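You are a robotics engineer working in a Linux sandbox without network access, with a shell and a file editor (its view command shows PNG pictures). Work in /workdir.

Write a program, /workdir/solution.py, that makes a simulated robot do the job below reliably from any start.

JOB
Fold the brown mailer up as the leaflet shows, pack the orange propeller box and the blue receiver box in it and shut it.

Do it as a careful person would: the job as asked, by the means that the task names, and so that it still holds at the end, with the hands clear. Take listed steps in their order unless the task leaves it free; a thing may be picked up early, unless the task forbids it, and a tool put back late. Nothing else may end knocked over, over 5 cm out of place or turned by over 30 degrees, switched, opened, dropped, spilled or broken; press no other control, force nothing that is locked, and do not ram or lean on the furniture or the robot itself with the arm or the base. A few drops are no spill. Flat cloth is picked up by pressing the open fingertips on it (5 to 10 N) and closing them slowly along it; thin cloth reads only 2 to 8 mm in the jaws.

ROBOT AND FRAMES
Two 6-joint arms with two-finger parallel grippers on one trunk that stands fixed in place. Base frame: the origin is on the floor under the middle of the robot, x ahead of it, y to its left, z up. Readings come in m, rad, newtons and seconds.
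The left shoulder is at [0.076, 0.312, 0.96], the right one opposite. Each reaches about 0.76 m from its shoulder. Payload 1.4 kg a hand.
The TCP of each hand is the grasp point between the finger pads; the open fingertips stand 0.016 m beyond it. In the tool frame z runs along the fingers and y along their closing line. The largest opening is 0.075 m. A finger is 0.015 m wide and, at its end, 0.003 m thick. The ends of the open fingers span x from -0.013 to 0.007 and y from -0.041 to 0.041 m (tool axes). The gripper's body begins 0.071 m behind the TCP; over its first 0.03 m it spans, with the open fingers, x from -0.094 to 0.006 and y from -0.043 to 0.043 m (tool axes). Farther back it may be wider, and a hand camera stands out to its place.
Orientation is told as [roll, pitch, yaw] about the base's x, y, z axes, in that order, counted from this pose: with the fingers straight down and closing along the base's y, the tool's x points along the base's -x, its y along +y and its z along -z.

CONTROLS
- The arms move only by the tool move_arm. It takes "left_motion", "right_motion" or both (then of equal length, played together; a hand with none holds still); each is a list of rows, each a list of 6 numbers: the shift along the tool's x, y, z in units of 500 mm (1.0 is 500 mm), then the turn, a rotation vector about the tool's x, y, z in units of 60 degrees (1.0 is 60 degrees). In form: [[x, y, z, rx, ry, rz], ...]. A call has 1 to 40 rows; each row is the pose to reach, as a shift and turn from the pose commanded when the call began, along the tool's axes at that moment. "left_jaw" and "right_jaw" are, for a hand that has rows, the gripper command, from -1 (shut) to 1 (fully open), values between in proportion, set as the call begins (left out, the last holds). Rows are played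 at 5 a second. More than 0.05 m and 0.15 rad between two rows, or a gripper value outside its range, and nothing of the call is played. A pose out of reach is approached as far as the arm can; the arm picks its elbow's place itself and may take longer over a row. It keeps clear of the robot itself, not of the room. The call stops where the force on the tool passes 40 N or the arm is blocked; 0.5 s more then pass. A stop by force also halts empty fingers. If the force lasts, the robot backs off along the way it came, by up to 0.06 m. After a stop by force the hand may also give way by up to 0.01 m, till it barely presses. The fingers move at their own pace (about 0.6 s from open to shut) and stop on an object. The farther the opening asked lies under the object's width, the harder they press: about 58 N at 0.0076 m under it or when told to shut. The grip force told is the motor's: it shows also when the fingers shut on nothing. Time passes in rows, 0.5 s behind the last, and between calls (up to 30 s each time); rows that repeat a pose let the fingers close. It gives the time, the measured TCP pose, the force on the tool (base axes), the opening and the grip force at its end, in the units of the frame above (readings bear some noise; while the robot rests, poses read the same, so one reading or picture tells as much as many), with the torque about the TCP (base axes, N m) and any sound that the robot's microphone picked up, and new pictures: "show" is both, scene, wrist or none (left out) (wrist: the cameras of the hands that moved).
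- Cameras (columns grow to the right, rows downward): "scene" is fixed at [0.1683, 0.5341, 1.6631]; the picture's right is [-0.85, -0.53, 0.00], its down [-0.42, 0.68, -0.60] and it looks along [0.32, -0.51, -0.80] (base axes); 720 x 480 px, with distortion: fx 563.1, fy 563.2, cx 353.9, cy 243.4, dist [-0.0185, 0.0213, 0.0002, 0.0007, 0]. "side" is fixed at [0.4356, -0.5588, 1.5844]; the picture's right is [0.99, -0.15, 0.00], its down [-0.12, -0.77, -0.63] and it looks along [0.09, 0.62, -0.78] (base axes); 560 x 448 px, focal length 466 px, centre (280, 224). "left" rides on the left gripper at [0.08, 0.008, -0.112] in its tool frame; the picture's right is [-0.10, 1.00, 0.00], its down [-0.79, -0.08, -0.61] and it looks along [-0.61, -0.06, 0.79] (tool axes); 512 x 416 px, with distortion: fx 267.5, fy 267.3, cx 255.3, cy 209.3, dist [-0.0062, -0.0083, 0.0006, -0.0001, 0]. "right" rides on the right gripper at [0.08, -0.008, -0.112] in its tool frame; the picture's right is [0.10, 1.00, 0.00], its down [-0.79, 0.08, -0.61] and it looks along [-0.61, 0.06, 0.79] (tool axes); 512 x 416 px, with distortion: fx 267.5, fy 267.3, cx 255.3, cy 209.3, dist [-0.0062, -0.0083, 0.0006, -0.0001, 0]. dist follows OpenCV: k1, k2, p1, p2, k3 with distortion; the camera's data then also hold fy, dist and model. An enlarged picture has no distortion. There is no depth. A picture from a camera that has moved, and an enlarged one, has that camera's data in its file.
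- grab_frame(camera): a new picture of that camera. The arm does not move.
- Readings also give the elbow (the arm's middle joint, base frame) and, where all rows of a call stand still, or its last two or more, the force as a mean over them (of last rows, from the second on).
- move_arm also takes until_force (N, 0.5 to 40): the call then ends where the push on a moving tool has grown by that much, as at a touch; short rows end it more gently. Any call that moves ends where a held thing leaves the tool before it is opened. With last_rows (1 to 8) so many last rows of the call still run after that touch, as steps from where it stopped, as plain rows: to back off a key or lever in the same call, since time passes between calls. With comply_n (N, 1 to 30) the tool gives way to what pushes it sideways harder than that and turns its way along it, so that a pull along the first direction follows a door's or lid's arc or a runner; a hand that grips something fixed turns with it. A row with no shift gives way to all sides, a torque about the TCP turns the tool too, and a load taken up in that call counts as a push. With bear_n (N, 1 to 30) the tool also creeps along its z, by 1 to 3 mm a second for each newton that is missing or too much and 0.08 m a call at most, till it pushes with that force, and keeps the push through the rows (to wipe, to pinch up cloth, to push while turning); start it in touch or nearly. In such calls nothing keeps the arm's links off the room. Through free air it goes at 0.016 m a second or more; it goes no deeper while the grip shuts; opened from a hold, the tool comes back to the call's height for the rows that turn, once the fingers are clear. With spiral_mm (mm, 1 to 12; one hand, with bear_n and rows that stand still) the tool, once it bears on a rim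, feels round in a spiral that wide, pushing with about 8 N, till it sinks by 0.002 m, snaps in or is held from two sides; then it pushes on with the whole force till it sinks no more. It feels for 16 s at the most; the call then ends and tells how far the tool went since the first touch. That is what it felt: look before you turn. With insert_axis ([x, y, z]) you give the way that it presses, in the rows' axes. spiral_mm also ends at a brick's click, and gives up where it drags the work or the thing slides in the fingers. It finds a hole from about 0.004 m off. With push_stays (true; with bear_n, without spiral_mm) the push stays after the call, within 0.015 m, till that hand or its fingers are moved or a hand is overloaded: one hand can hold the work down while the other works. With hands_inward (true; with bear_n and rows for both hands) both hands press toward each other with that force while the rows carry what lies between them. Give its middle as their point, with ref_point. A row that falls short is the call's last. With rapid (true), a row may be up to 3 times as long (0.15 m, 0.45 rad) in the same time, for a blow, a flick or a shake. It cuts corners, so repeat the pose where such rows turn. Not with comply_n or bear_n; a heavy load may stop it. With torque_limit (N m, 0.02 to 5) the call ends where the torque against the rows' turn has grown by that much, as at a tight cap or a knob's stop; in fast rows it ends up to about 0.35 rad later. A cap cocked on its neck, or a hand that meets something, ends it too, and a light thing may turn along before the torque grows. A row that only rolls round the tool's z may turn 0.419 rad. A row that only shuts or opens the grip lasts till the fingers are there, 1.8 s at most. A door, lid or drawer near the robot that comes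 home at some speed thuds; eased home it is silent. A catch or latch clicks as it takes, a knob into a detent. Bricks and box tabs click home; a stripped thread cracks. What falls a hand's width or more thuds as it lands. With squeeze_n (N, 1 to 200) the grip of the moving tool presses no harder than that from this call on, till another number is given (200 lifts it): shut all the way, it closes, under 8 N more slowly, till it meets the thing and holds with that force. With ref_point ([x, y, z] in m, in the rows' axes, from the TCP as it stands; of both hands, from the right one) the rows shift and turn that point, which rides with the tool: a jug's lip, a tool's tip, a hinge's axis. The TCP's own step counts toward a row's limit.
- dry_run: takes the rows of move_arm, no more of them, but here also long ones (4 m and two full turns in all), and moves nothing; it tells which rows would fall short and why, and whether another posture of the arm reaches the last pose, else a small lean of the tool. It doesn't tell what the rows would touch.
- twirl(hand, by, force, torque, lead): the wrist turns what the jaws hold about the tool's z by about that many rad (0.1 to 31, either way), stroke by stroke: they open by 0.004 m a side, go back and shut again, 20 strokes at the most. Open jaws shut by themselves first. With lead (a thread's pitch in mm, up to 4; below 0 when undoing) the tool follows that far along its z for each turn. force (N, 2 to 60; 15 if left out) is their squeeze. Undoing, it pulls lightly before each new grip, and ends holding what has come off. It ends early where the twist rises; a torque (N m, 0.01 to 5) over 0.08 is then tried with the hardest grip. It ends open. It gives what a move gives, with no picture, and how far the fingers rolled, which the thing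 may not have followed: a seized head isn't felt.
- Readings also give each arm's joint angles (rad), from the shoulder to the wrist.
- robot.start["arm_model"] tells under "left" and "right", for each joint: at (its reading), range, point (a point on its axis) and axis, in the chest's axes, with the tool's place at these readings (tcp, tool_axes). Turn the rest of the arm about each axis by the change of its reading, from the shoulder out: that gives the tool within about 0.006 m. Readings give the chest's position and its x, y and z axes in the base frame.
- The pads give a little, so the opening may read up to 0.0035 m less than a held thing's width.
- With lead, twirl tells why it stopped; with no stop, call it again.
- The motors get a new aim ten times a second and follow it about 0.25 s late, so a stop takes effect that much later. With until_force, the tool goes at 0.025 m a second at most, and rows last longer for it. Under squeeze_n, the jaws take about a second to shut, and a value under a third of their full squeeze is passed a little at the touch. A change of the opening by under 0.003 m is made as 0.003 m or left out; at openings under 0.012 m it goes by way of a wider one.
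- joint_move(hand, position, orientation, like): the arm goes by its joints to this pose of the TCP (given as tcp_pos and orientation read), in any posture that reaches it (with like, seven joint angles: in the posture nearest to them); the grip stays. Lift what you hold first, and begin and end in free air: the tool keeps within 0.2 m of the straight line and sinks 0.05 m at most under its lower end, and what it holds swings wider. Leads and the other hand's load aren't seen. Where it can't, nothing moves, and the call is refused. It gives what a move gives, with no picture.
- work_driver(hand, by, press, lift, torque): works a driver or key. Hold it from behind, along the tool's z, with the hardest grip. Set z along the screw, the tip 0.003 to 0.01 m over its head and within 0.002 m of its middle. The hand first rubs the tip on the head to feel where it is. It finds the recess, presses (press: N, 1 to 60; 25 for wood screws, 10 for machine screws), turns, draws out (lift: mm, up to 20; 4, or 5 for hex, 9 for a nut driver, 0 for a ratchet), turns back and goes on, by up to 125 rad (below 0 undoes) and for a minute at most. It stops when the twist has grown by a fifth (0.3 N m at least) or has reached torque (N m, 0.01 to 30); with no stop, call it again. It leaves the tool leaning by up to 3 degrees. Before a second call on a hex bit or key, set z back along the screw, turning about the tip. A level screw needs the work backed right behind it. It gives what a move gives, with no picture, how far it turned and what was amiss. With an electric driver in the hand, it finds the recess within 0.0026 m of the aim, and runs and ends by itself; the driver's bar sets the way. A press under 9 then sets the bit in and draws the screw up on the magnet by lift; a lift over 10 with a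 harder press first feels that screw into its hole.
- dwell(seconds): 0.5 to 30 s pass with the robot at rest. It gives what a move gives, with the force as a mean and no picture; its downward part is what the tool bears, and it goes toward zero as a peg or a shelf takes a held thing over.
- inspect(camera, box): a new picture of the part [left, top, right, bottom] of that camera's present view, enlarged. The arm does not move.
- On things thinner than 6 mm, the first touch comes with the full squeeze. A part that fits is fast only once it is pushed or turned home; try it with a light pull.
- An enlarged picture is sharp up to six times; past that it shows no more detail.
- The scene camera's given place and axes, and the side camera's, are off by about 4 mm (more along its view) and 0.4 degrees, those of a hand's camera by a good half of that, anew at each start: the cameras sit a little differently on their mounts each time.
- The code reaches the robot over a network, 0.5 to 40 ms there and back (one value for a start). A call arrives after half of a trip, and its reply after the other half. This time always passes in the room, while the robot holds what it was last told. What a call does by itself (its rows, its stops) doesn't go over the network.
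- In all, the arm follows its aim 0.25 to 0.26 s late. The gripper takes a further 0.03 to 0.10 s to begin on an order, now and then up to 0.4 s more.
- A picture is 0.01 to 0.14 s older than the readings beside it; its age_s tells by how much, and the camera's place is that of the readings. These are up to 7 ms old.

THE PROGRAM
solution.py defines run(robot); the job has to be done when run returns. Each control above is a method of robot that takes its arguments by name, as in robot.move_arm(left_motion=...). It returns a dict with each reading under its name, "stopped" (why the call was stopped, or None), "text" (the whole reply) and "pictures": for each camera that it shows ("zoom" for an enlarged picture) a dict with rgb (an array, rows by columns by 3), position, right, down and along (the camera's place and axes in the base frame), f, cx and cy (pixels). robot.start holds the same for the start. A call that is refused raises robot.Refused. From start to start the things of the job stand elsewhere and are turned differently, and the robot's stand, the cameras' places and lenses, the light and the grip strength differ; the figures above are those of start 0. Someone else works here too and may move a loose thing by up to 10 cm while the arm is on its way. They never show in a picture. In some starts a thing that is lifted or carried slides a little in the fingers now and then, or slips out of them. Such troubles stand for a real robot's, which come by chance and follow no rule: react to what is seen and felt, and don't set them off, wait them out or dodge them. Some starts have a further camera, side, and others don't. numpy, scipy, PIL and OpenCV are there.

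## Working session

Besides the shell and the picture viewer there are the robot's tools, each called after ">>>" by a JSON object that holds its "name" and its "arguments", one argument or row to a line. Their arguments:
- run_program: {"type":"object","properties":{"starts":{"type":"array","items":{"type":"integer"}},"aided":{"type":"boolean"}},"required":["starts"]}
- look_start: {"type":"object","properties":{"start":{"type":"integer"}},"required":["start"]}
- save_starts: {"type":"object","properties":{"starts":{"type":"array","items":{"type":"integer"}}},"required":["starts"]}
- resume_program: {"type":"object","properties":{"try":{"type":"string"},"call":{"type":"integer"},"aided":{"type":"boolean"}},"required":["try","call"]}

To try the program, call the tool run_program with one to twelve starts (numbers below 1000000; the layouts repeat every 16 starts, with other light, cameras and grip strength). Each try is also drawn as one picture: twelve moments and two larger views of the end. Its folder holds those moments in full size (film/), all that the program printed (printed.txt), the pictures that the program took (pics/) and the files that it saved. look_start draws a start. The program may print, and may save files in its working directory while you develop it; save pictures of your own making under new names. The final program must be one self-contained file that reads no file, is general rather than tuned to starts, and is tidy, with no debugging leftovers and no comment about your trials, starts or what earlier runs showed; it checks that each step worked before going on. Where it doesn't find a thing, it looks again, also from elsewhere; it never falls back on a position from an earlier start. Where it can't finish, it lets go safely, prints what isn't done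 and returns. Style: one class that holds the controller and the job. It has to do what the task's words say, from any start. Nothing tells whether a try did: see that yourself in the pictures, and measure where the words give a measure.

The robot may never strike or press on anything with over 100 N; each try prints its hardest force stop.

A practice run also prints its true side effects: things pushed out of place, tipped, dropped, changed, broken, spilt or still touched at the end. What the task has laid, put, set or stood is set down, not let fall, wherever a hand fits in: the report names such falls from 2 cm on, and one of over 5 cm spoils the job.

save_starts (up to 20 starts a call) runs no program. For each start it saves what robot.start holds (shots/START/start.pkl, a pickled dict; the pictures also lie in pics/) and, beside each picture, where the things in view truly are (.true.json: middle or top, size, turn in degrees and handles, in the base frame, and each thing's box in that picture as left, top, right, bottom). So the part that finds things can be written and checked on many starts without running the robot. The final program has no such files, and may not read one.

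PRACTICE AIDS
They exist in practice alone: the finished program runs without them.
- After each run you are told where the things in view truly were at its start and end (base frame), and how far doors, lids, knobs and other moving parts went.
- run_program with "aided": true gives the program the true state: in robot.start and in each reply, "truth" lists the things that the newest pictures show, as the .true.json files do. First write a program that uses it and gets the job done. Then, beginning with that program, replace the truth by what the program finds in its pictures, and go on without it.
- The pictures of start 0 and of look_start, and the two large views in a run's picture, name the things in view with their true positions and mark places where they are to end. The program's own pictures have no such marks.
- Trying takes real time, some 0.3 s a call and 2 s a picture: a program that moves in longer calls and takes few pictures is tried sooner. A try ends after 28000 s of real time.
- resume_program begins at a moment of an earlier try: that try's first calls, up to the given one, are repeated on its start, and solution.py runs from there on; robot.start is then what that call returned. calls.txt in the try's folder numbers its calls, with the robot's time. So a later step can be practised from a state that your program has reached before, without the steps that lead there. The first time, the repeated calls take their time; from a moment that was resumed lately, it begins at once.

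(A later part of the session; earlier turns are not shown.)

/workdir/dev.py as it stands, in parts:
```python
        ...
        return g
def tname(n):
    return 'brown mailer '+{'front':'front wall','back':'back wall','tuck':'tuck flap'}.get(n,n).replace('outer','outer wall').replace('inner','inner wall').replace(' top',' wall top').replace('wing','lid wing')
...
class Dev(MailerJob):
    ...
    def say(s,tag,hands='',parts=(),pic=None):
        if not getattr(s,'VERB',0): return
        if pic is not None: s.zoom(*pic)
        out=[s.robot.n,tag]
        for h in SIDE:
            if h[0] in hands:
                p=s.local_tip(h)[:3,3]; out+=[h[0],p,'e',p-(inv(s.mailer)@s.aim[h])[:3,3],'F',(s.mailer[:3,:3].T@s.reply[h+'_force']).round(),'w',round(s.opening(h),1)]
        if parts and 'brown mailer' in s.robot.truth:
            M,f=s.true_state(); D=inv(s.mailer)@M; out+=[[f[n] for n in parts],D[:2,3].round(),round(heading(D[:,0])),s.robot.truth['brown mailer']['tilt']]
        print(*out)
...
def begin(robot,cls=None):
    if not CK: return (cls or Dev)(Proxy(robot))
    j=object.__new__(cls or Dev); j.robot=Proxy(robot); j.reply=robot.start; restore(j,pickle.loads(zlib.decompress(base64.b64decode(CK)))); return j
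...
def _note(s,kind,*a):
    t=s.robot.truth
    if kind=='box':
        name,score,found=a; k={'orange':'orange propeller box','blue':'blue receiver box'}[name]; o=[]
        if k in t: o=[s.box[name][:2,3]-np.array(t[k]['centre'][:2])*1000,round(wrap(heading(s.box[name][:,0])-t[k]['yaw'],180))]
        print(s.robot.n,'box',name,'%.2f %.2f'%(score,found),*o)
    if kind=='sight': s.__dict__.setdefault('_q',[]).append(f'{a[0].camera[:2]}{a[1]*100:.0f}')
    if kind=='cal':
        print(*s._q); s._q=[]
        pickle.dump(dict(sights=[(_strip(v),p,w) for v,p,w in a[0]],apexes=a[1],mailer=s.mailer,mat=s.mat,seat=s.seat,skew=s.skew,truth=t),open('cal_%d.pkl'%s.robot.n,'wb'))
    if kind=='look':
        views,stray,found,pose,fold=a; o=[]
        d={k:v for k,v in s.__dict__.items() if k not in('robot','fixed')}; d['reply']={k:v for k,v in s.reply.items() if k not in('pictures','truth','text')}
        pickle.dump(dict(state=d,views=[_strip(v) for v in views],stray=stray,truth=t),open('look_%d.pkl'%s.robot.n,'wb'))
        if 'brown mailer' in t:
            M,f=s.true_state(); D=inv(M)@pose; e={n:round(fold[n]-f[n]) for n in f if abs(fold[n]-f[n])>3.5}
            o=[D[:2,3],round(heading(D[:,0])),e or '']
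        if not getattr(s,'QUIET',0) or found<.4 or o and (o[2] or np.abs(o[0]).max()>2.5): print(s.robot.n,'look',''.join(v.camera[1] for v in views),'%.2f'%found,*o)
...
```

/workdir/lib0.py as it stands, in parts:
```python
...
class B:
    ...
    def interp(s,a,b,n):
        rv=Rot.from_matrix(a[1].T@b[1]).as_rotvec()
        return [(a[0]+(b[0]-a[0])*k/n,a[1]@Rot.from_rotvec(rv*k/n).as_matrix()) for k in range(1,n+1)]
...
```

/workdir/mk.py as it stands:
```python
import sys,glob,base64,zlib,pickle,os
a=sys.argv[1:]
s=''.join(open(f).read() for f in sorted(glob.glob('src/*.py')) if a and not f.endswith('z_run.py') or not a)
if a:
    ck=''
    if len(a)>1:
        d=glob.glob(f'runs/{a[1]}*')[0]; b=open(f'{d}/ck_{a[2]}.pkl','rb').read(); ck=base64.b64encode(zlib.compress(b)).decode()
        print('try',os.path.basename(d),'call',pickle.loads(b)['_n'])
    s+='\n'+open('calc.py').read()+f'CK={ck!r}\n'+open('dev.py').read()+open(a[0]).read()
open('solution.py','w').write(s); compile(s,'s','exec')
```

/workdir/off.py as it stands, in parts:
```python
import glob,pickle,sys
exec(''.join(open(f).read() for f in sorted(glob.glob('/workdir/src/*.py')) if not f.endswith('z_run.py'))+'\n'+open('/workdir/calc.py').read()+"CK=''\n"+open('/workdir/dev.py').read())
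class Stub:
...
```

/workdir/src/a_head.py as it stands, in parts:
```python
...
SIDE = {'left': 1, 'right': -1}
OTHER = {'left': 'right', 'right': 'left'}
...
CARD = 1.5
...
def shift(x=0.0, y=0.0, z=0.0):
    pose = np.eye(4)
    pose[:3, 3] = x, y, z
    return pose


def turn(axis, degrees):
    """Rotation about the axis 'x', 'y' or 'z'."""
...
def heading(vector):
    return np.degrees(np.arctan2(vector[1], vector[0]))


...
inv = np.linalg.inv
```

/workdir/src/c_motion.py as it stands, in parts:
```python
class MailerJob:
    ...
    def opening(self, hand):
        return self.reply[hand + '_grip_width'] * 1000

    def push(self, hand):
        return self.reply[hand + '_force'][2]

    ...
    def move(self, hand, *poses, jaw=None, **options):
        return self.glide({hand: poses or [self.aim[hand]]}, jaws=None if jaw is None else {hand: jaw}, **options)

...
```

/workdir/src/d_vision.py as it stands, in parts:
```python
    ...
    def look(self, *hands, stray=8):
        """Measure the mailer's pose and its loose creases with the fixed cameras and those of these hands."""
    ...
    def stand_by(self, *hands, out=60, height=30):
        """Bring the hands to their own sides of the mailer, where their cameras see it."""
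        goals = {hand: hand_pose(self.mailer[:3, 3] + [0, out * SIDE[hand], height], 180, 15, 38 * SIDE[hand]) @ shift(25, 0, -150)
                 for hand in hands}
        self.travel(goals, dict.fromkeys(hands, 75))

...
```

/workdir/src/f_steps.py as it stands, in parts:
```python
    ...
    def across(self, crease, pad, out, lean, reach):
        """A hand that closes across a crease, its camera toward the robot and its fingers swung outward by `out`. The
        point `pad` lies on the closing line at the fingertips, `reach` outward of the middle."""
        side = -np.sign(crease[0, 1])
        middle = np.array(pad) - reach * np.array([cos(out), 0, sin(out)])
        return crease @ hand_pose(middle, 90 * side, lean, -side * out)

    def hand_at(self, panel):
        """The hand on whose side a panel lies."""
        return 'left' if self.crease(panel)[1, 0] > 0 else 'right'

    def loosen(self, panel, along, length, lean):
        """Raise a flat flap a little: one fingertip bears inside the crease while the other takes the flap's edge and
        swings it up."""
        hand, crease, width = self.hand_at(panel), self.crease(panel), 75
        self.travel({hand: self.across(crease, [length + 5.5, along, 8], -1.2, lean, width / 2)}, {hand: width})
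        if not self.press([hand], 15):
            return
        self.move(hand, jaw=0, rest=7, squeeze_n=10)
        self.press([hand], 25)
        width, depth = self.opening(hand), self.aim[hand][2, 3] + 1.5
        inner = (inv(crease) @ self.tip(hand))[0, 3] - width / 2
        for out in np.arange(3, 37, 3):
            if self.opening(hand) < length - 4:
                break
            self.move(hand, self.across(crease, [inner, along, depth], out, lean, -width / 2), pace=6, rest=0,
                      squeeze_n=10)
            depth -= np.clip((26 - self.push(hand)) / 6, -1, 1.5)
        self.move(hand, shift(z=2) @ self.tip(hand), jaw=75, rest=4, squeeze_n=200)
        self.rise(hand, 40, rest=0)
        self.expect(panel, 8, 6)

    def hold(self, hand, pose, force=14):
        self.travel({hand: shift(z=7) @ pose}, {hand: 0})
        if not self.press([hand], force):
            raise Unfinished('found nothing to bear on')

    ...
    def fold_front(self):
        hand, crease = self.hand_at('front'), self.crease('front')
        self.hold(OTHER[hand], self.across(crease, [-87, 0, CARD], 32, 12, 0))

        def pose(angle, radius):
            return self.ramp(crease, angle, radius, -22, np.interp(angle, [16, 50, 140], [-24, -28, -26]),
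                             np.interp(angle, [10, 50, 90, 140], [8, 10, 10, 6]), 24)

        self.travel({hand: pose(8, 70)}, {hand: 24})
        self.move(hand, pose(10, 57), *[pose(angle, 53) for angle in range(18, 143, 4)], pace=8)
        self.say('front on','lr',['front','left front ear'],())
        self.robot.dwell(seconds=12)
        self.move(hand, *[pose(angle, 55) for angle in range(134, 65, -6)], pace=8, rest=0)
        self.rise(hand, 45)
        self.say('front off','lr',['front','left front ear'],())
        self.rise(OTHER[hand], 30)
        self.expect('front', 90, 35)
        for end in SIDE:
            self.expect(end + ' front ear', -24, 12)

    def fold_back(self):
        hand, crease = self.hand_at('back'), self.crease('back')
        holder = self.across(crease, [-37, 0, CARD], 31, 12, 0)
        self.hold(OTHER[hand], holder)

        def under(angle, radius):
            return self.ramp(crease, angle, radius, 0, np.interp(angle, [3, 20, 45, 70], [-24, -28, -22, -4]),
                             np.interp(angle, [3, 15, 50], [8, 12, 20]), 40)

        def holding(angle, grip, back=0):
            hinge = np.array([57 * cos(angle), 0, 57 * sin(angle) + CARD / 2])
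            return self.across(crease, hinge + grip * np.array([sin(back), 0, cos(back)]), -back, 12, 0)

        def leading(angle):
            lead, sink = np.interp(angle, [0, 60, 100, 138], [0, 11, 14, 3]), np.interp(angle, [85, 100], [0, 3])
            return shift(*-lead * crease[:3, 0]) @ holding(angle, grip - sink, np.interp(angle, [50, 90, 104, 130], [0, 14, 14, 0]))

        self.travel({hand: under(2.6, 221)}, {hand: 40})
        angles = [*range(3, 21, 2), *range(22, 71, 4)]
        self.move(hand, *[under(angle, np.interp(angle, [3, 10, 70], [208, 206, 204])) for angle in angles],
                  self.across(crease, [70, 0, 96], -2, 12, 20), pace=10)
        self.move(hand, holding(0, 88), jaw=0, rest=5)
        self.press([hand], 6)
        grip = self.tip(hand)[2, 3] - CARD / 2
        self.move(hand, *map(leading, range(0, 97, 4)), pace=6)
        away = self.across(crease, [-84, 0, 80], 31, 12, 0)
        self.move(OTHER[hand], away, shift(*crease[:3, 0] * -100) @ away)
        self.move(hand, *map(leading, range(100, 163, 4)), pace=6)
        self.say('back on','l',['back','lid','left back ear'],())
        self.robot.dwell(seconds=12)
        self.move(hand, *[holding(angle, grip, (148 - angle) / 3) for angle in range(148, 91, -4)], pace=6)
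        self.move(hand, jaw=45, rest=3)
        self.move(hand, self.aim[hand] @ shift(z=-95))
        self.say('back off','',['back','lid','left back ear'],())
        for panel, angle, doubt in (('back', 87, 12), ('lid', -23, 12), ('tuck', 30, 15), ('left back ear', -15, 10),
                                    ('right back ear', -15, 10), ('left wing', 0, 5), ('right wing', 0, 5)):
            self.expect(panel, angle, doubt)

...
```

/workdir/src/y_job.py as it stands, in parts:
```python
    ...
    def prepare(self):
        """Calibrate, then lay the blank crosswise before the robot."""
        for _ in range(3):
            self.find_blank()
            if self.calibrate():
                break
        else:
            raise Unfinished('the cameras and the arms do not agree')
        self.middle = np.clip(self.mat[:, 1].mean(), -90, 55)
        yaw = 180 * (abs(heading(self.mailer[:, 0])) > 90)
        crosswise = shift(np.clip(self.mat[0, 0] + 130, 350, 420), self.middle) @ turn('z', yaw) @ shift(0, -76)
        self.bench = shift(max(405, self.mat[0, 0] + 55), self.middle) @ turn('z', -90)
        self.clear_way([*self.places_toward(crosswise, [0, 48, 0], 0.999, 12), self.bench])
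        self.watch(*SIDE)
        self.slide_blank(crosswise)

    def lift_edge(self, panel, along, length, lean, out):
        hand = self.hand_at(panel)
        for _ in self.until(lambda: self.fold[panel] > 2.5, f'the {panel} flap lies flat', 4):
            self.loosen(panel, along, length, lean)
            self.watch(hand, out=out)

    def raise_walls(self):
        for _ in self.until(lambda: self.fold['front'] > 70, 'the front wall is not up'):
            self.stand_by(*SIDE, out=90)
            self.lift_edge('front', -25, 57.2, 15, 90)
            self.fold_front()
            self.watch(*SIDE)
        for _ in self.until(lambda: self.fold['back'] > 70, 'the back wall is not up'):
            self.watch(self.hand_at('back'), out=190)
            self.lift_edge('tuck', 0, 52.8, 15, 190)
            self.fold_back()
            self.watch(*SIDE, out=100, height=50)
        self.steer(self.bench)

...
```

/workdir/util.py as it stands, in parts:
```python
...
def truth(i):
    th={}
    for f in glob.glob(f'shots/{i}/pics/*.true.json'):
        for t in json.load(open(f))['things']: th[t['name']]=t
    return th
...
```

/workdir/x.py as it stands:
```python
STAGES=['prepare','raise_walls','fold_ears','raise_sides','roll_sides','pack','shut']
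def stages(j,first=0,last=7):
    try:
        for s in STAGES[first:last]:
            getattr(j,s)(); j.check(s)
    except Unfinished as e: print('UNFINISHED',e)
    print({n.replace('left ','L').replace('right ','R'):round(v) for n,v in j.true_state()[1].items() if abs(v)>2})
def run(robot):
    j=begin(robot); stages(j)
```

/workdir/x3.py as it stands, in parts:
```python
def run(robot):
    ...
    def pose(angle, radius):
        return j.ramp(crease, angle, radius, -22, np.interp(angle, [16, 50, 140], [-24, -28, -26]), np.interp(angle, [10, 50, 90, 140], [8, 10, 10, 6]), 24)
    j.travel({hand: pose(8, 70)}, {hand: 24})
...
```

View /workdir/v/a.png

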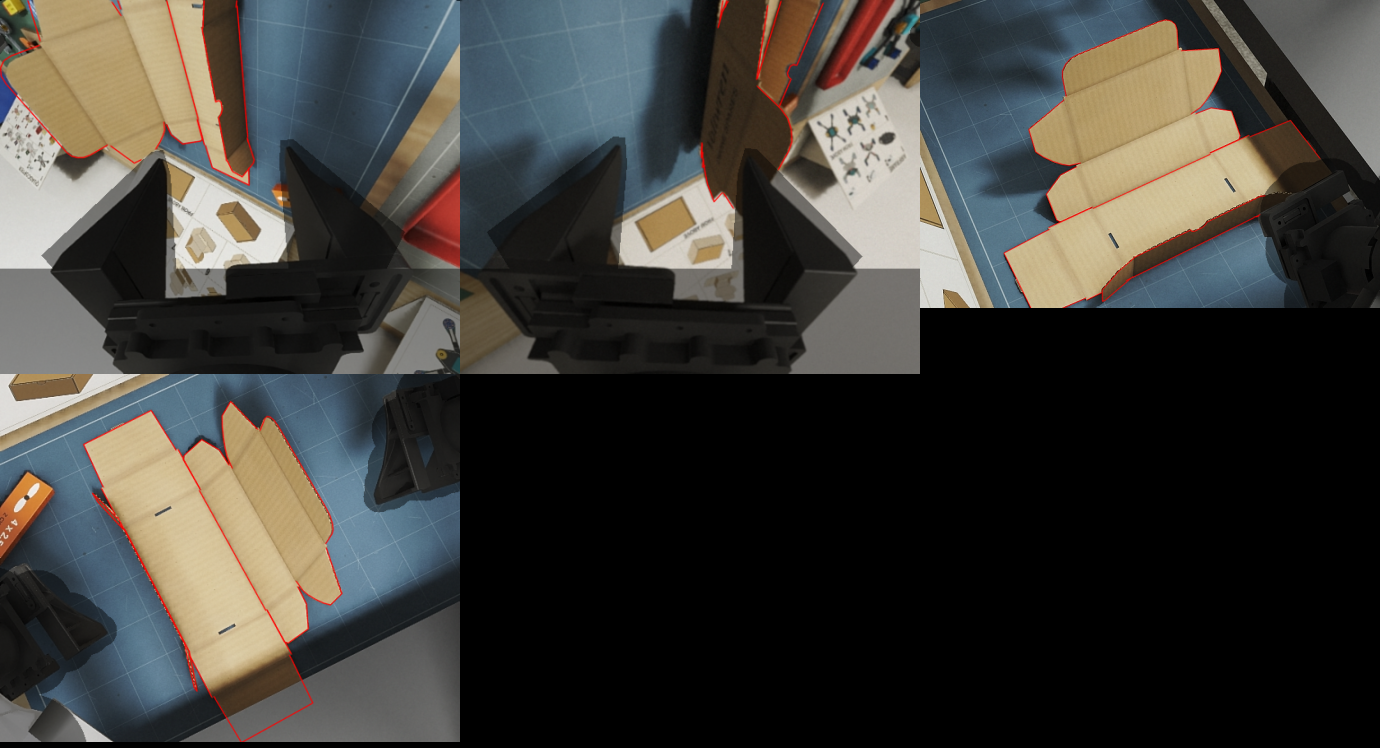

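```bash
cd /workdir; cat > ed.py <<'E'
def sub(f,a,b):
    s=open(f).read(); assert s.count(a)==1,(f,a,s.count(a)); open(f,'w').write(s.replace(a,b))
A,B,C,V,F,G,H,Y=('/workdir/src/'+n+'.py' for n in 'a_head b_card c_motion d_vision f_steps g_pack h_shut y_job'.split())
E
python - <<'E'
from ed import *
sub(F,"""            depth -= np.clip((26 - self.push(hand)) / 6, -1, 1.5)
""","""            depth -= np.clip((26 - self.push(hand)) / 6, -1, 1.5)
        else:
            self.robot.dwell(seconds=4)
        self.say('loosened',hand[0],[panel],((0,0,0),200))
""")
sub(F,"""        hand, crease = self.hand_at('front'), self.crease('front')
        self.hold(OTHER[hand], self.across(crease, [-87, 0, CARD], 32, 12, 0))
""","""        hand = self.hand_at('front')
        self.hold(OTHER[hand], self.across(self.crease('front'), [-87, 0, CARD], 32, 12, 0))
        self.look(hand)
        crease = self.crease('front')
""")
sub(F,"np.interp(angle, [10, 50, 90, 140], [8, 10, 10, 6]), 24)","np.interp(angle, [10, 34, 55, 90, 140], [9, 17, 17, 11, 6]), 24)")
sub(F,"""        self.move(hand, pose(10, 57), *[pose(angle, 53) for angle in range(18, 143, 4)], pace=8)
""","""        self.move(hand, pose(10, 48), pace=6, rest=0)
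        self.say('in',hand[0],['front'],((0,0,0),200))
        self.move(hand, *[pose(angle, np.interp(angle, [10, 60], [48, 53])) for angle in range(14, 59, 4)], pace=8, rest=0)
        self.say(58,hand[0],['front'],((0,0,0),200))
        self.move(hand, *[pose(angle, 53) for angle in range(62, 143, 4)], pace=8)
""")
sub(F,"self.say('front on','lr',['front','left front ear'],())","self.say('front on','lr',['front','left front ear'],((0,0,0),200))")
sub(F,"        self.say('front off','lr',['front','left front ear'],())\n","")
sub(F,"""        hand, crease = self.hand_at('back'), self.crease('back')
        holder = self.across(crease, [-37, 0, CARD], 31, 12, 0)
        self.hold(OTHER[hand], holder)
""","""        hand = self.hand_at('back')
        self.hold(OTHER[hand], self.across(self.crease('back'), [-37, 0, CARD], 31, 12, 0))
        self.look(hand)
        crease = self.crease('back')
        P=['back','lid','tuck']; Z=((0,60,50),200)
""")
sub(F,"""        self.move(hand, holding(0, 88), jaw=0, rest=5)
""","""        self.say('straddle',hand[0],P,Z)
        self.move(hand, holding(0, 88), jaw=0, rest=5)
""")
sub(F,"""        self.move(hand, *map(leading, range(0, 97, 4)), pace=6)
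""","""        self.say('gripped',hand[0],P,Z)
        self.move(hand, *map(leading, range(0, 97, 4)), pace=6)
        self.say(96,hand[0],P,Z)
""")
sub(F,"""        self.move(hand, *map(leading, range(100, 163, 4)), pace=6)
        self.say('back on','l',['back','lid','left back ear'],())
""","""        self.say('left',hand[0],P,Z)
        self.move(hand, *map(leading, range(100, 125, 4)), pace=6)
        self.say(124,hand[0],P,Z)
        self.move(hand, *map(leading, range(128, 163, 4)), pace=6)
        self.say('back on',hand[0],P,Z)
""")
sub(F,"""        self.say('back off','',['back','lid','left back ear'],())
""","")
sub(F,"(('back', 87, 12), ('lid', -23, 12), ('tuck', 30, 15),","(('back', 87, 28), ('lid', -23, 28), ('tuck', 30, 20),")
sub(Y,"""        yaw = 180 * (abs(heading(self.mailer[:, 0])) > 90)
        crosswise = shift(np.clip(self.mat[0, 0] + 130, 350, 420), self.middle) @ turn('z', yaw) @ shift(0, -76)
""","""        lid_side = np.sign(self.middle + 15 * self.mailer[0, 0])
        crosswise = shift(np.clip(self.mat[0, 0] + 130, 350, 415), lid_side * max(lid_side * self.middle - 76, -38))
        crosswise = crosswise @ turn('z', 90 - 90 * lid_side)
""")
sub(Y,"self.fold[panel] > 2.5","self.fold[panel] > 6")
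sub(Y,"""            self.stand_by(*SIDE, out=90)
            self.lift_edge('front'""","""            self.lift_edge('front'""")
sub('/workdir/x.py',"j=begin(robot); stages(j)","j=begin(robot); j.VERB=1; j.QUIET=1; stages(j,0,2)")
sub('/workdir/dev.py',"print(*s._q); s._q=[]","print('sights',len(s._q),'worst',sorted(s._q,key=lambda q:q[2:])[:3]); s._q=[]")
sub('/workdir/dev.py',"p,'e',p-(inv(s.mailer)@s.aim[h])[:3,3],'F',(s.mailer[:3,:3].T@s.reply[h+'_force']).round(),'w',round(s.opening(h),1)]","_i(p),'e',_i(p-(inv(s.mailer)@s.aim[h])[:3,3]),'F',_i(s.mailer[:3,:3].T@s.reply[h+'_force']),'w',round(s.opening(h))]")
sub('/workdir/dev.py',"[[f[n] for n in parts],D[:2,3].round(),round(heading(D[:,0])),s.robot.truth['brown mailer']['tilt']]","['|',_i([f[n] for n in parts]),'|',_i([*D[:2,3],heading(D[:,0]),s.robot.truth['brown mailer']['tilt']])]")
sub('/workdir/dev.py',"def tname(n):","def _i(v): return ','.join(str(round(float(x))) for x in v)\ndef tname(n):")
E
python mk.py x.py
```

```text
(no output)
```

>>> {"name": "run_program", "arguments": {
  "starts": [1,2,3,4],
  "aided": true
}}

```text
start 1: the program ran to its end; ended at 540 s after 344 calls; force stops 0; side effects: none; picture: runs/070_start1/film.png
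truly, at the start (base frame, m): brown mailer middle [0.324, -0.042, 0.741], turned -89.0 degrees; orange propeller box middle [0.477, 0.256, 0.748], turned -166.0 degrees; brown mailer inside top [0.328, -0.042, 0.742], turned -89.0 degrees; blue receiver box middle [0.359, -0.35, 0.748], turned -15.0 degrees; brown mailer right outer wall middle [0.327, -0.157, 0.741], turned to -0.0 degrees (shut 90.0, open 0.0); brown mailer right front ear middle [0.249, -0.149, 0.741], turned to -0.0 degrees (shut 90.0, open 0.0); brown mailer right wall top middle [0.327, -0.187, 0.741], turned to -0.0 degrees (shut 90.0, open 0.0); brown mailer right inner wall middle [0.328, -0.217, 0.741], turned to -0.0 degrees (shut 90.0, open 0.0); brown mailer left front ear middle [0.244, 0.062, 0.741], turned to -0.0 degrees (shut 90.0, open 0.0); brown mailer left outer wall middle [0.321, 0.072, 0.741], turned to -0.0 degrees (shut 90.0, open 0.0); brown mailer left wall top middle [0.321, 0.103, 0.741], turned to -0.0 degrees (shut 90.0, open 0.0); brown mailer right back ear middle [0.404, -0.146, 0.741], turned to 0.0 degrees (shut 90.0, open 0.0); brown mailer front wall middle [0.245, -0.044, 0.741], turned to 0.0 degrees (shut 90.0, open 0.0); brown mailer left inner wall middle [0.32, 0.133, 0.741], turned to -0.0 degrees (shut 90.0, open 0.0); brown mailer left back ear middle [0.399, 0.065, 0.741], turned to 0.0 degrees (shut 90.0, open 0.0); brown mailer back wall middle [0.404, -0.04, 0.741], turned to -0.0 degrees (shut 90.0, open 0.0)
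truly, at the end (base frame, m): brown mailer middle [0.342, 0.175, 0.741], turned 179.0 degrees; orange propeller box middle [0.477, 0.258, 0.748], turned -167.0 degrees; brown mailer inside top [0.342, 0.171, 0.742], turned 179.0 degrees; blue receiver box middle [0.359, -0.35, 0.748], turned -15.0 degrees; brown mailer right front ear middle [0.237, 0.232, 0.768], turned to -10.7 degrees (shut 90.0, open 0.0); brown mailer front wall middle [0.342, 0.227, 0.769], turned to 87.7 degrees (shut 90.0, open 0.0); brown mailer tuck flap middle [0.34, 0.027, 0.874], turned to 12.6 degrees (shut 90.0, open 0.0); brown mailer right outer wall middle [0.227, 0.176, 0.741], turned to 0.0 degrees (shut 90.0, open 0.0); brown mailer right lid wing middle [0.242, 0.051, 0.804], turned to 0.2 degrees (shut 90.0, open 0.0); brown mailer right wall top middle [0.197, 0.176, 0.741], turned to -0.0 degrees (shut 90.0, open 0.0); brown mailer lid middle [0.341, 0.05, 0.803], turned to 51.9 degrees (shut 90.0, open 0.0); brown mailer left front ear middle [0.448, 0.229, 0.768], turned to -8.9 degrees (shut 90.0, open 0.0); brown mailer right inner wall middle [0.167, 0.176, 0.741], turned to -0.0 degrees (shut 90.0, open 0.0); brown mailer right back ear middle [0.236, 0.099, 0.749], turned to 0.4 degrees (shut 90.0, open 0.0); brown mailer back wall middle [0.341, 0.096, 0.749], turned to 16.0 degrees (shut 90.0, open 0.0); brown mailer left lid wing middle [0.439, 0.049, 0.804], turned to 0.2 degrees (shut 90.0, open 0.0)
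truly, parts that move: brown mailer right outer wall turns from 90 (shut) to 0 (open) degrees: -0 at the start, -0.5 to 0.2 on the way, 0 at the end; brown mailer right front ear turns from 90 (shut) to 0 (open) degrees: -0 at the start, -24 to 0.2 on the way, -10.7 at the end; brown mailer right wall top turns from 90 (shut) to 0 (open) degrees: -0 at the start, -0 to -0 on the way, -0 at the end; brown mailer right inner wall turns from 90 (shut) to 0 (open) degrees: -0 at the start, -0 to -0 on the way, -0 at the end; brown mailer left front ear turns from 90 (shut) to 0 (open) degrees: -0 at the start, -24 to -0 on the way, -8.9 at the end; brown mailer left outer wall turns from 90 (shut) to 0 (open) degrees: -0 at the start, -0 to 0.5 on the way, 0 at the end; brown mailer left wall top turns from 90 (shut) to 0 (open) degrees: -0 at the start, -0.1 to 0.2 on the way, 0.1 at the end; brown mailer right back ear turns from 90 (shut) to 0 (open) degrees: 0 at the start, 0 to 0.4 on the way, 0.4 at the end
sights 26 worst ['ri28', 'ri71', 'le72']
65 box orange 0.50 0.50 [4.  2.3] -1
70 box blue 0.49 0.46 [3.9 3.2] 1
85 look eici 0.72 [-3.2  0.7] 1 
95 look eici 0.66 [-2.6 -0.4] 0 
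105 look eici 0.59 [-3.9 -1. ] -1 
CK prepare 125 t 230.4
143 loosened l -27,-73,12 e -2,2,9 F 3,2,18 w 48 | 5 | 2,0,0,0
167 loosened l -27,-79,16 e -2,-4,12 F 0,3,18 w 52 | 29 | 2,2,0,0
188 in l -22,-102,6 e 2,-18,0 F 2,-17,31 w 24 | 8 | 2,2,0,0
190 58 l -23,-73,31 e 2,-12,-7 F 0,-3,-2 w 24 | 44 | 2,2,0,0
193 front on l -22,-4,32 e 2,-8,-2 F 0,-5,7 w 24 r 0,34,2 e -2,-8,11 F 2,5,13 w 0 | 147,-18 | 2,2,0,0
204 look eici 0.63 [-2.5 -2.6] 0 
208 look ici 0.68 [-2.4 -2.8] 0 
222 loosened r -2,223,10 e -2,-5,5 F 1,-4,19 w 39 | 4 | 2,7,0,0
244 loosened r 0,234,15 e 0,7,10 F 4,0,18 w 47 | 32 | 1,4,0,0
264 straddle r -1,104,97 e -1,3,0 F -1,1,0 w 40 | 23,55,12 | 2,3,0,0
278 gripped r -1,109,76 e -1,1,2 F 0,0,6 w 1 | 0,90,3 | 2,4,0,0
FAR 279 right [  1.2 -30.8  -1.3] [ 3. -9. 14.]
280 96 r 2,80,127 e 2,31,-1 F -2,9,14 w 1 | 65,20,2 | 2,5,0,0
282 left r -1,53,129 e -1,3,0 F 0,0,1 w 1 | 31,36,3 | 2,-54,0,10
284 124 r 0,16,120 e 0,-1,0 F 3,3,-1 w 1 | 31,50,3 | 3,-82,0,6
286 back on r -1,-4,94 e -1,2,1 F 1,1,2 w 1 | 26,73,3 | 0,-104,-1,9
293 look ei 0.26 [-2.7 27.7] -1 {'front': 7, 'back': 85, 'lid': -90, 'tuck': -45, 'left back ear': -9, 'right back ear': -14}
295 look ei 0.43 [-1.7 -1.5] 0 {'back': 42, 'lid': -72, 'tuck': 46, 'left back ear': -16, 'left wing': -4, 'right back ear': -12}
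299 look ici 0.38 [-0.9 -1.7] 0 {'back': 48, 'lid': -80, 'tuck': 41, 'left back ear': -16, 'right back ear': -11}
307 look ii 0.47 [-2.2 -2.5] 0 {'back': 51, 'lid': -83, 'tuck': 40, 'left back ear': -17, 'right back ear': -10, 'right wing': -4}
311 straddle r -1,99,98 e -1,-2,2 F 0,0,3 w 40 | 3,107,11 | 2,4,0,0
327 gripped r 1,106,71 e 1,-2,2 F -1,-1,6 w 0 | 0,98,14 | 2,4,0,0
329 96 r 0,50,122 e 0,2,-1 F -2,0,0 w 0 | 35,85,12 | 2,4,0,0
331 left r 0,50,122 e 0,2,-1 F -2,0,0 w 0 | 18,57,12 | 5,-87,1,0
333 124 r 0,16,115 e 0,1,0 F 2,2,0 w 0 | 20,72,12 | 5,-87,1,0
335 back on r 1,-5,89 e 1,0,1 F 0,1,1 w 0 | 18,81,13 | -1,-102,-6,0
342 look ei 0.13 [ 2.5 72.8] 3 {'back': 108, 'lid': -72, 'tuck': 45, 'left back ear': -16, 'right back ear': -15}
344 look ei 0.28 [31.8 -1.5] 0 {'back': 68, 'lid': -105, 'tuck': 98, 'left back ear': -5, 'right back ear': -15}
UNFINISHED the mailer is not to be seen
{'front': 88, 'back': 16, 'lid': 52, 'tuck': 13, 'Lfront ear': -9, 'Rfront ear': -11}

start 2: the program ran to its end; ended at 430 s after 268 calls; force stops 0; side effects: none; picture: runs/070_start2/film.png
truly, at the start (base frame, m): brown mailer middle [0.392, -0.06, 0.741], turned -84.0 degrees; orange propeller box middle [0.579, 0.179, 0.748], turned 143.0 degrees; brown mailer inside top [0.396, -0.06, 0.742], turned -84.0 degrees; blue receiver box middle [0.53, -0.328, 0.748], turned -76.0 degrees; arm middle [0.406, 0.555, 0.763], turned -140.0 degrees; gold thumb nut middle [0.459, 0.546, 0.768], turned -90.0 degrees; top deck middle [0.459, 0.6, 0.766], turned -90.0 degrees; carbon bottom plate middle [0.459, 0.6, 0.754], turned -90.0 degrees; scrap tray middle [0.469, 0.345, 0.755], turned -90.0 degrees; arm middle [0.512, 0.555, 0.763], turned -40.0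 degrees; arm middle [0.406, 0.645, 0.763], turned 140.0 degrees; gold thumb nut middle [0.459, 0.654, 0.768], turned -90.0 degrees; quadcopter motor middle [0.334, -0.57, 0.754], turned 30.0 degrees; quadcopter motor middle [0.334, -0.635, 0.754], turned -50.0 degrees; yellow flight battery middle [0.409, -0.565, 0.75], turned -78.0 degrees; arm middle [0.512, 0.645, 0.763], turned 40.0 degrees
truly, at the end (base frame, m): brown mailer middle [0.405, -0.09, 0.741], turned -90.0 degrees; orange propeller box middle [0.581, 0.184, 0.748], turned 149.0 degrees; brown mailer inside top [0.409, -0.09, 0.742], turned -90.0 degrees; blue receiver box middle [0.372, -0.378, 0.748], turned -180.0 degrees; brown mailer right front ear middle [0.352, -0.196, 0.768], turned to -1.0 degrees (shut 90.0, open 0.0); brown mailer left front ear middle [0.351, 0.016, 0.768], turned to -1.0 degrees (shut 90.0, open 0.0); brown mailer left inner wall middle [0.404, 0.086, 0.743], turned to 1.2 degrees (shut 90.0, open 0.0); brown mailer left wall top middle [0.404, 0.056, 0.742], turned to 1.2 degrees (shut 90.0, open 0.0); brown mailer right wall top middle [0.406, -0.235, 0.741], turned to -0.0 degrees (shut 90.0, open 0.0); brown mailer right inner wall middle [0.406, -0.265, 0.741], turned to -0.0 degrees (shut 90.0, open 0.0); brown mailer left outer wall middle [0.404, 0.025, 0.741], turned to 0.4 degrees (shut 90.0, open 0.0); brown mailer right outer wall middle [0.406, -0.204, 0.741], turned to 0.2 degrees (shut 90.0, open 0.0); brown mailer front wall middle [0.352, -0.09, 0.769], turned to 86.3 degrees (shut 90.0, open 0.0); brown mailer left back ear middle [0.479, 0.016, 0.753], turned to 0.2 degrees (shut 90.0, open 0.0); brown mailer right back ear middle [0.48, -0.195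, 0.753], turned to 0.2 degrees (shut 90.0, open 0.0); brown mailer left lid wing middle [0.53, 0.009, 0.812], turned to 0.3 degrees (shut 90.0, open 0.0)
truly, parts that move: brown mailer right inner wall turns from 90 (shut) to 0 (open) degrees: -0 at the start, -0 to -0 on the way, -0 at the end; brown mailer right front ear turns from 90 (shut) to 0 (open) degrees: -0 at the start, -14.3 to 0.1 on the way, -1 at the end; brown mailer right wall top turns from 90 (shut) to 0 (open) degrees: -0 at the start, -0 to -0 on the way, -0 at the end; brown mailer right outer wall turns from 90 (shut) to 0 (open) degrees: -0 at the start, -0.5 to 0.2 on the way, 0.2 at the end; brown mailer left inner wall turns from 90 (shut) to 0 (open) degrees: -0 at the start, -0 to 1.2 on the way, 1.2 at the end; brown mailer right back ear turns from 90 (shut) to 0 (open) degrees: 0 at the start, 0 to 0.2 on the way, 0.2 at the end; brown mailer left wall top turns from 90 (shut) to 0 (open) degrees: -0 at the start, -0.1 to 1.2 on the way, 1.2 at the end; brown mailer left back ear turns from 90 (shut) to 0 (open) degrees: 0 at the start, 0 to 0.2 on the way, 0.2 at the end
sights 25 worst ['ri64', 'ri65', 'ri66']
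59 box orange 0.49 0.36 [-0.8  2.6] 0
64 box blue 0.58 0.56 [-2.9  0.3] 1
67 box blue 0.60 0.37 [-1.  -0.1] 2
69 at box r 280,109,4 e -1,0,0 F 1,0,1 w 75
73 over r 317,-54,28 e -1,0,0 F -1,1,0 w 64
75 down r 317,-54,6 e -2,0,3 F 0,-1,10 w 64
87 box blue 0.59 0.48 [-2.8  1. ] -1
WARN 105 ['left', 'right'] {'gap': 999.0, 'shelf': 83.02, 'slack': -0.02}
WARN 108 ['left', 'right'] {'gap': 999.0, 'shelf': 56.93, 'slack': -0.04}
CK prepare 112 t 202.2
134 loosened l -26,-72,9 e -1,2,10 F 1,2,12 w 26 | 11 | -1,-7,0,0
FAR 135 left [-0.4 15.5 13.4] [ 1. -0.  9.]
154 in l -23,-91,8 e 0,-7,1 F 2,-6,6 w 24 | 11 | 0,0,1,0
156 58 l -23,-78,29 e 2,-17,-9 F 1,-7,0 w 24 | 36 | -1,0,1,0
159 front on l -22,-5,33 e 1,-9,-1 F 1,-5,4 w 24 r 1,35,3 e 0,-4,8 F 1,5,13 w 0 | 144,-11 | -1,0,1,0
192 loosened r -1,228,14 e -1,2,8 F 3,-4,17 w 46 | 12 | -1,3,1,0
214 straddle r 0,105,97 e 0,4,1 F 2,2,1 w 40 | 16,63,14 | -1,2,0,0
230 gripped r 0,110,76 e 0,2,4 F -2,0,9 w 1 | 0,90,3 | -1,3,0,0
FAR 231 right [  0.2 -26.7   1. ] [ 3. -8. 15.]
232 96 r 1,76,129 e 1,27,1 F -2,8,15 w 1 | 72,13,2 | -1,4,0,0
234 left r 0,52,129 e 0,3,0 F -1,0,0 w 1 | 36,33,3 | 0,-55,1,8
236 124 r 0,16,120 e 0,0,-1 F 1,2,-1 w 1 | 37,47,3 | -1,-81,1,3
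238 back on r -1,-3,94 e -1,2,1 F 1,1,2 w 1 | 27,74,3 | -2,-104,0,10
247 look eici 0.29 [-0.2  0.2] 1 {'back': 61, 'lid': -81, 'left back ear': -22, 'left wing': 8, 'right back ear': -25, 'right wing': -10}
251 look eici 0.37 [ 0.9 -1.1] 0 {'back': 42, 'lid': -69, 'tuck': -30, 'left back ear': -13, 'left wing': -4, 'right back ear': -19, 'right wing': -6}
264 look eici 0.35 [-0.1 -1.1] 0 {'back': 43, 'lid': -70, 'tuck': -29, 'left back ear': -12, 'left wing': -8, 'right back ear': -16, 'right wing': -7}
268 look eici 0.35 [ 0.1 -1.1] 0 {'back': 44, 'lid': -71, 'tuck': -30, 'left back ear': -12, 'left wing': -6, 'right back ear': -17, 'right wing': -7}
UNFINISHED the mailer is not to be seen
{'front': 86, 'back': 27, 'lid': 36, 'tuck': 10}

start 3: the program ran to its end; ended at 432 s after 276 calls; force stops 2, the hardest at 44 N; side effects: none; picture: runs/070_start3/film.png
truly, at the start (base frame, m): brown mailer middle [0.299, 0.006, 0.741], turned -110.0 degrees; orange propeller box middle [0.519, 0.227, 0.748], turned 118.0 degrees; brown mailer inside top [0.302, 0.005, 0.742], turned -110.0 degrees; blue receiver box middle [0.321, -0.282, 0.748], turned 29.0 degrees; scrap tray middle [0.369, 0.495, 0.755], turned -90.0 degrees; gold thumb nut middle [0.359, 0.696, 0.768], turned -90.0 degrees; arm middle [0.305, 0.705, 0.763], turned -140.0 degrees; brown mailer right back ear middle [0.336, -0.119, 0.741], turned to 0.0 degrees (shut 90.0, open 0.0); brown mailer right outer wall middle [0.26, -0.102, 0.741], turned to -0.0 degrees (shut 90.0, open 0.0); brown mailer right wall top middle [0.25, -0.131, 0.741], turned to -0.0 degrees (shut 90.0, open 0.0); arm middle [0.412, 0.705, 0.763], turned -40.0 degrees; brown mailer right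 inner wall middle [0.24, -0.159, 0.741], turned to -0.0 degrees (shut 90.0, open 0.0); brown mailer right lid wing middle [0.415, -0.14, 0.741], turned to 0.0 degrees (shut 90.0, open 0.0); brown mailer back wall middle [0.374, -0.021, 0.741], turned to -0.0 degrees (shut 90.0, open 0.0); top deck middle [0.359, 0.75, 0.766], turned -90.0 degrees; brown mailer right front ear middle [0.19, -0.067, 0.741], turned to -0.0 degrees (shut 90.0, open 0.0)
truly, at the end (base frame, m): brown mailer middle [0.359, 0.001, 0.741], turned -11.0 degrees; orange propeller box middle [0.499, 0.318, 0.748], turned 118.0 degrees; brown mailer inside top [0.359, 0.004, 0.742], turned -11.0 degrees; blue receiver box middle [0.321, -0.282, 0.748], turned 29.0 degrees; brown mailer front wall middle [0.349, -0.052, 0.769], turned to 85.6 degrees (shut 90.0, open 0.0); brown mailer left front ear middle [0.245, -0.035, 0.768], turned to -6.4 degrees (shut 90.0, open 0.0); brown mailer tuck flap middle [0.401, 0.23, 0.741], turned to 0.2 degrees (shut 90.0, open 0.0); brown mailer left lid wing middle [0.291, 0.175, 0.741], turned to 0.3 degrees (shut 90.0, open 0.0); brown mailer right front ear middle [0.452, -0.073, 0.768], turned to -6.4 degrees (shut 90.0, open 0.0); brown mailer left outer wall middle [0.246, 0.022, 0.741], turned to 0.1 degrees (shut 90.0, open 0.0); brown mailer lid middle [0.388, 0.156, 0.741], turned to -0.2 degrees (shut 90.0, open 0.0); brown mailer left wall top middle [0.216, 0.027, 0.741], turned to 0.1 degrees (shut 90.0, open 0.0); brown mailer left inner wall middle [0.186, 0.033, 0.741], turned to 0.1 degrees (shut 90.0, open 0.0); scrap tray middle [0.369, 0.495, 0.755], turned -90.0 degrees; brown mailer left back ear middle [0.269, 0.096, 0.741],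 turned to 0.3 degrees (shut 90.0, open 0.0); brown mailer right outer wall middle [0.471, -0.02, 0.741], turned to 0.0 degrees (shut 90.0, open 0.0)
truly, parts that move: brown mailer right back ear turns from 90 (shut) to 0 (open) degrees: 0 at the start, 0 to 0.4 on the way, 0.3 at the end; brown mailer right outer wall turns from 90 (shut) to 0 (open) degrees: -0 at the start, -0 to 0.1 on the way, 0 at the end; brown mailer right wall top turns from 90 (shut) to 0 (open) degrees: -0 at the start, -0.1 to -0 on the way, -0 at the end; brown mailer right inner wall turns from 90 (shut) to 0 (open) degrees: -0 at the start, -0 to 0.2 on the way, 0.1 at the end; brown mailer right lid wing turns from 90 (shut) to 0 (open) degrees: 0 at the start, 0 to 0.4 on the way, 0.4 at the end; brown mailer back wall turns from 90 (shut) to 0 (open) degrees: -0 at the start, -0.1 to 0.1 on the way, -0 at the end; brown mailer right front ear turns from 90 (shut) to 0 (open) degrees: -0 at the start, -17.9 to 0.1 on the way, -6.4 at the end; brown mailer left inner wall turns from 90 (shut) to 0 (open) degrees: -0 at the start, -0 to 0.1 on the way, 0.1 at the end
sights 27 worst ['ri62', 'ri63', 'ri65']
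61 box orange 0.65 0.46 [ 0.6 -3.6] 0
66 box blue 0.47 0.49 [ 0.6 -2.1] 0
76 box orange 0.57 0.48 [-0.  -3.9] 0
CK prepare 123 t 226.7
140 loosened r -24,-74,14 e 1,1,8 F -1,4,20 w 50 | 8 | -1,0,0,0
STOP 159 stopped in row 4 (right hand): the force on the tool passed its limit at 42 N (the readings are from after the stop); the commanded pose is now the me
160 in r -21,-105,8 e 0,0,0 F 0,-3,7 w 24 | 8 | -1,1,0,0
STOP 161 stopped in row 4 (right hand): the force on the tool passed its limit at 44 N (the readings are from after the stop); the commanded pose is now the me
162 58 r -21,-104,8 e 0,0,0 F 1,-2,8 w 24 | 8 | -1,1,0,0
165 front on l 3,34,4 e 4,-7,12 F 0,1,0 w 0 r -24,3,34 e -3,-2,0 F -1,-1,0 w 24 | 35,0 | 8,85,-6,0
176 look eici 0.08 [  2.1 -56. ] 3 {'front': 172, 'left front ear': -24, 'right front ear': -20}
180 look eici 0.65 [ 0.9 -1.3] 0 {'left front ear': -17}
195 look ici 0.64 [ 1.  -1.8] 0 {'left front ear': -15}
198 in r -23,-90,8 e -3,-6,1 F -1,-11,18 w 25 | 16 | -1,1,0,0
200 58 r -22,-65,36 e -4,-5,-2 F 0,-1,-3 w 24 | 52 | -1,1,0,0
203 front on l 5,28,2 e 7,-14,18 F -1,5,11 w 0 r -24,-4,33 e -3,-8,-1 F 1,-4,4 w 25 | 145,-13 | -1,1,0,0
226 loosened l 11,232,2 e 11,3,7 F -4,3,25 w 0 | 0 | 0,-13,0,0
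FAR 227 left [ -0.1 -21.7   4.2] [-5. -6. 16.]
241 loosened l 10,233,2 e 10,4,7 F -4,3,26 w 0 | 0 | 0,-14,-1,0
FAR 242 left [ -0.8 -22.9   4.5] [-4. -6. 14.]
256 loosened l 8,232,2 e 8,3,7 F -5,4,27 w 43 | 0 | -2,-4,-1,0
270 loosened l 7,231,2 e 7,3,7 F -4,3,24 w 44 | 0 | -2,-3,0,0
UNFINISHED the tuck flap lies flat
{'front': 86, 'Lfront ear': -6, 'Rfront ear': -6}

start 4: the program ran to its end; ended at 457 s after 282 calls; force stops 0; side effects: none; picture: runs/070_start4/film.png
truly, at the start (base frame, m): brown mailer middle [0.464, -0.021, 0.741], turned -173.0 degrees; orange propeller box middle [0.525, 0.203, 0.748], turned 83.0 degrees; brown mailer inside top [0.465, -0.025, 0.742], turned -173.0 degrees; blue receiver box middle [0.522, -0.341, 0.748], turned 143.0 degrees; quadcopter motor middle [0.334, -0.52, 0.754], turned 30.0 degrees; quadcopter motor middle [0.334, -0.585, 0.754], turned -50.0 degrees; yellow flight battery middle [0.409, -0.515, 0.75], turned -78.0 degrees; orange propeller middle [0.489, -0.515, 0.768], turned -95.0 degrees; arm middle [0.406, 0.605, 0.763], turned -140.0 degrees; blue propeller middle [0.544, -0.515, 0.768], turned -92.0 degrees; scrap tray middle [0.469, 0.395, 0.755], turned -90.0 degrees; long peg board middle [0.544, -0.515, 0.755], turned -90.0 degrees; gold thumb nut middle [0.459, 0.596, 0.768], turned -90.0 degrees; white aerial middle [0.599, -0.515, 0.79], turned -90.0 degrees; quadcopter frame middle [0.469, -0.756, 0.76], turned -90.0 degrees; top deck middle [0.459, 0.65, 0.766], turned -90.0 degrees
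truly, at the end (base frame, m): brown mailer middle [0.406, -0.045, 0.741], turned -90.0 degrees; orange propeller box middle [0.477, 0.251, 0.748], turned 61.0 degrees; brown mailer inside top [0.41, -0.045, 0.742], turned -90.0 degrees; blue receiver box middle [0.374, -0.338, 0.748], turned 0.0 degrees; brown mailer left front ear middle [0.351, 0.06, 0.768], turned to -6.4 degrees (shut 90.0, open 0.0); brown mailer right front ear middle [0.351, -0.15, 0.768], turned to -7.1 degrees (shut 90.0, open 0.0); brown mailer left wall top middle [0.406, 0.1, 0.742], turned to -0.0 degrees (shut 90.0, open 0.0); brown mailer left inner wall middle [0.406, 0.13, 0.742], turned to -0.0 degrees (shut 90.0, open 0.0); brown mailer right wall top middle [0.406, -0.19, 0.741], turned to -0.0 degrees (shut 90.0, open 0.0); brown mailer right inner wall middle [0.406, -0.22, 0.741], turned to -0.0 degrees (shut 90.0, open 0.0); brown mailer left outer wall middle [0.406, 0.07, 0.741], turned to 0.6 degrees (shut 90.0, open 0.0); brown mailer right outer wall middle [0.406, -0.159, 0.741], turned to 0.1 degrees (shut 90.0, open 0.0); brown mailer front wall middle [0.353, -0.045, 0.769], turned to 87.0 degrees (shut 90.0, open 0.0); brown mailer left back ear middle [0.481, 0.061, 0.752], turned to 0.1 degrees (shut 90.0, open 0.0); brown mailer right back ear middle [0.481, -0.15, 0.752], turned to 0.1 degrees (shut 90.0, open 0.0); brown mailer left lid wing middle [0.53, 0.054, 0.812], turned to 0.2 degrees (shut 90.0, open 0.0)
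truly, parts that move: brown mailer right lid wing turns from 90 (shut) to 0 (open) degrees: 0 at the start, 0 to 0.3 on the way, 0.2 at the end; brown mailer tuck flap turns from 90 (shut) to 0 (open) degrees: -0 at the start, -0 to 34.3 on the way, 9.2 at the end; brown mailer right back ear turns from 90 (shut) to 0 (open) degrees: 0 at the start, 0 to 0.1 on the way, 0.1 at the end; brown mailer lid turns from 90 (shut) to 0 (open) degrees: -0 at the start, -0.4 to 90 on the way, 39.8 at the end; brown mailer right inner wall turns from 90 (shut) to 0 (open) degrees: -0 at the start, -0 to -0 on the way, -0 at the end; brown mailer back wall turns from 90 (shut) to 0 (open) degrees: -0 at the start, -0.1 to 67.4 on the way, 25.3 at the end; brown mailer front wall turns from 90 (shut) to 0 (open) degrees: 0 at the start, 0 to 146.1 on the way, 87 at the end; brown mailer left front ear turns from 90 (shut) to 0 (open) degrees: -0 at the start, -18.9 to 0.1 on the way, -6.4 at the end
sights 24 worst ['ri59', 'ri61', 'ri62']
58 box orange 0.59 0.48 [-2.4  6.7] 0
63 box blue 0.56 0.46 [-2.1  5.4] -1
73 box orange 0.61 0.44 [-2.5  6.5] 0
76 box blue 0.55 0.42 [-1.7  2. ] 0
78 at box r -16,328,4 e 0,0,0 F 1,0,1 w 75
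82 over r 133,302,27 e 1,-1,-1 F -1,1,0 w 64
84 down r 132,302,4 e 0,-1,1 F 0,0,3 w 64
91 box blue 0.39 0.49 [-2.8  3.9] 0
96 look eici 0.69 [ 1.6 -5.1] 0 
106 look eici 0.74 [ 2.2 -5.6] 0 
116 look eici 0.76 [ 1.9 -5.5] 0 
CK prepare 116 t 219.9
137 loosened l -26,-73,13 e -1,0,13 F 3,2,18 w 46 | 9 | -3,4,0,0
143 look eci 0.74 [ 2.5 -4.8] 0 
154 look eci 0.75 [ 1.9 -4.6] 0 
157 in l -22,-94,7 e 1,-10,1 F 4,-8,10 w 24 | 9 | -2,5,0,0
159 58 l -23,-75,31 e 3,-14,-7 F -2,-3,-1 w 24 | 42 | -2,5,0,0
162 front on l -23,-4,34 e 1,-8,0 F 0,-5,5 w 24 r 1,35,4 e -1,-6,10 F 1,6,12 w 0 | 145,-13 | -2,5,0,0
173 look eici 0.73 [ 2. -5.] 0 
177 look ici 0.70 [ 2. -5.] 0 
193 loosened r -1,224,11 e -1,-3,7 F 2,-3,20 w 47 | 6 | -3,8,0,0
199 look ici 0.69 [ 2.5 -5.1] 0 
216 loosened r 0,233,15 e 0,6,10 F 0,-2,18 w 48 | 34 | -2,6,0,0
222 look ici 0.71 [ 1.7 -5. ] 0 
231 look ici 0.70 [ 2.4 -4.6] 0 
235 straddle r 1,106,98 e 1,5,1 F 1,1,0 w 40 | 15,64,15 | -2,6,0,0
244 gripped r 0,109,83 e 0,1,3 F 1,1,5 w 1 | 0,90,3 | -2,7,0,0
FAR 245 right [ -2.  -28.2  -0.7] [ 2. -8. 10.]
246 96 r 2,79,134 e 2,28,-1 F -2,9,10 w 1 | 67,17,1 | -2,8,0,0
248 left r 0,53,135 e 0,3,0 F 0,0,-1 w 1 | 33,35,2 | -3,-52,1,9
250 124 r -1,17,127 e -1,0,1 F 2,1,0 w 1 | 33,49,3 | -2,-77,0,5
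252 back on r -1,-3,101 e -1,3,2 F 2,2,1 w 1 | 26,74,3 | -5,-99,0,8
261 look eici 0.12 [-1.4 12.1] 6 {'front': -10, 'back': 52, 'lid': -57, 'tuck': -16, 'left back ear': -29, 'right back ear': -24, 'right wing': -9}
265 look eici 0.48 [ 1.9 -4.9] 0 {'back': 60, 'lid': -71, 'tuck': -34, 'left back ear': -26, 'right back ear': -16, 'right wing': 5}
282 look eici 0.40 [-4.2 -2.6] 0 {'back': 61, 'lid': -73, 'tuck': -34, 'left back ear': -25, 'left wing': -4, 'right back ear': -10, 'right wing': 5}
CK raise_walls 282 t 457.2
{'front': 87, 'back': 25, 'lid': 40, 'tuck': 9, 'Lfront ear': -6, 'Rfront ear': -7}
```

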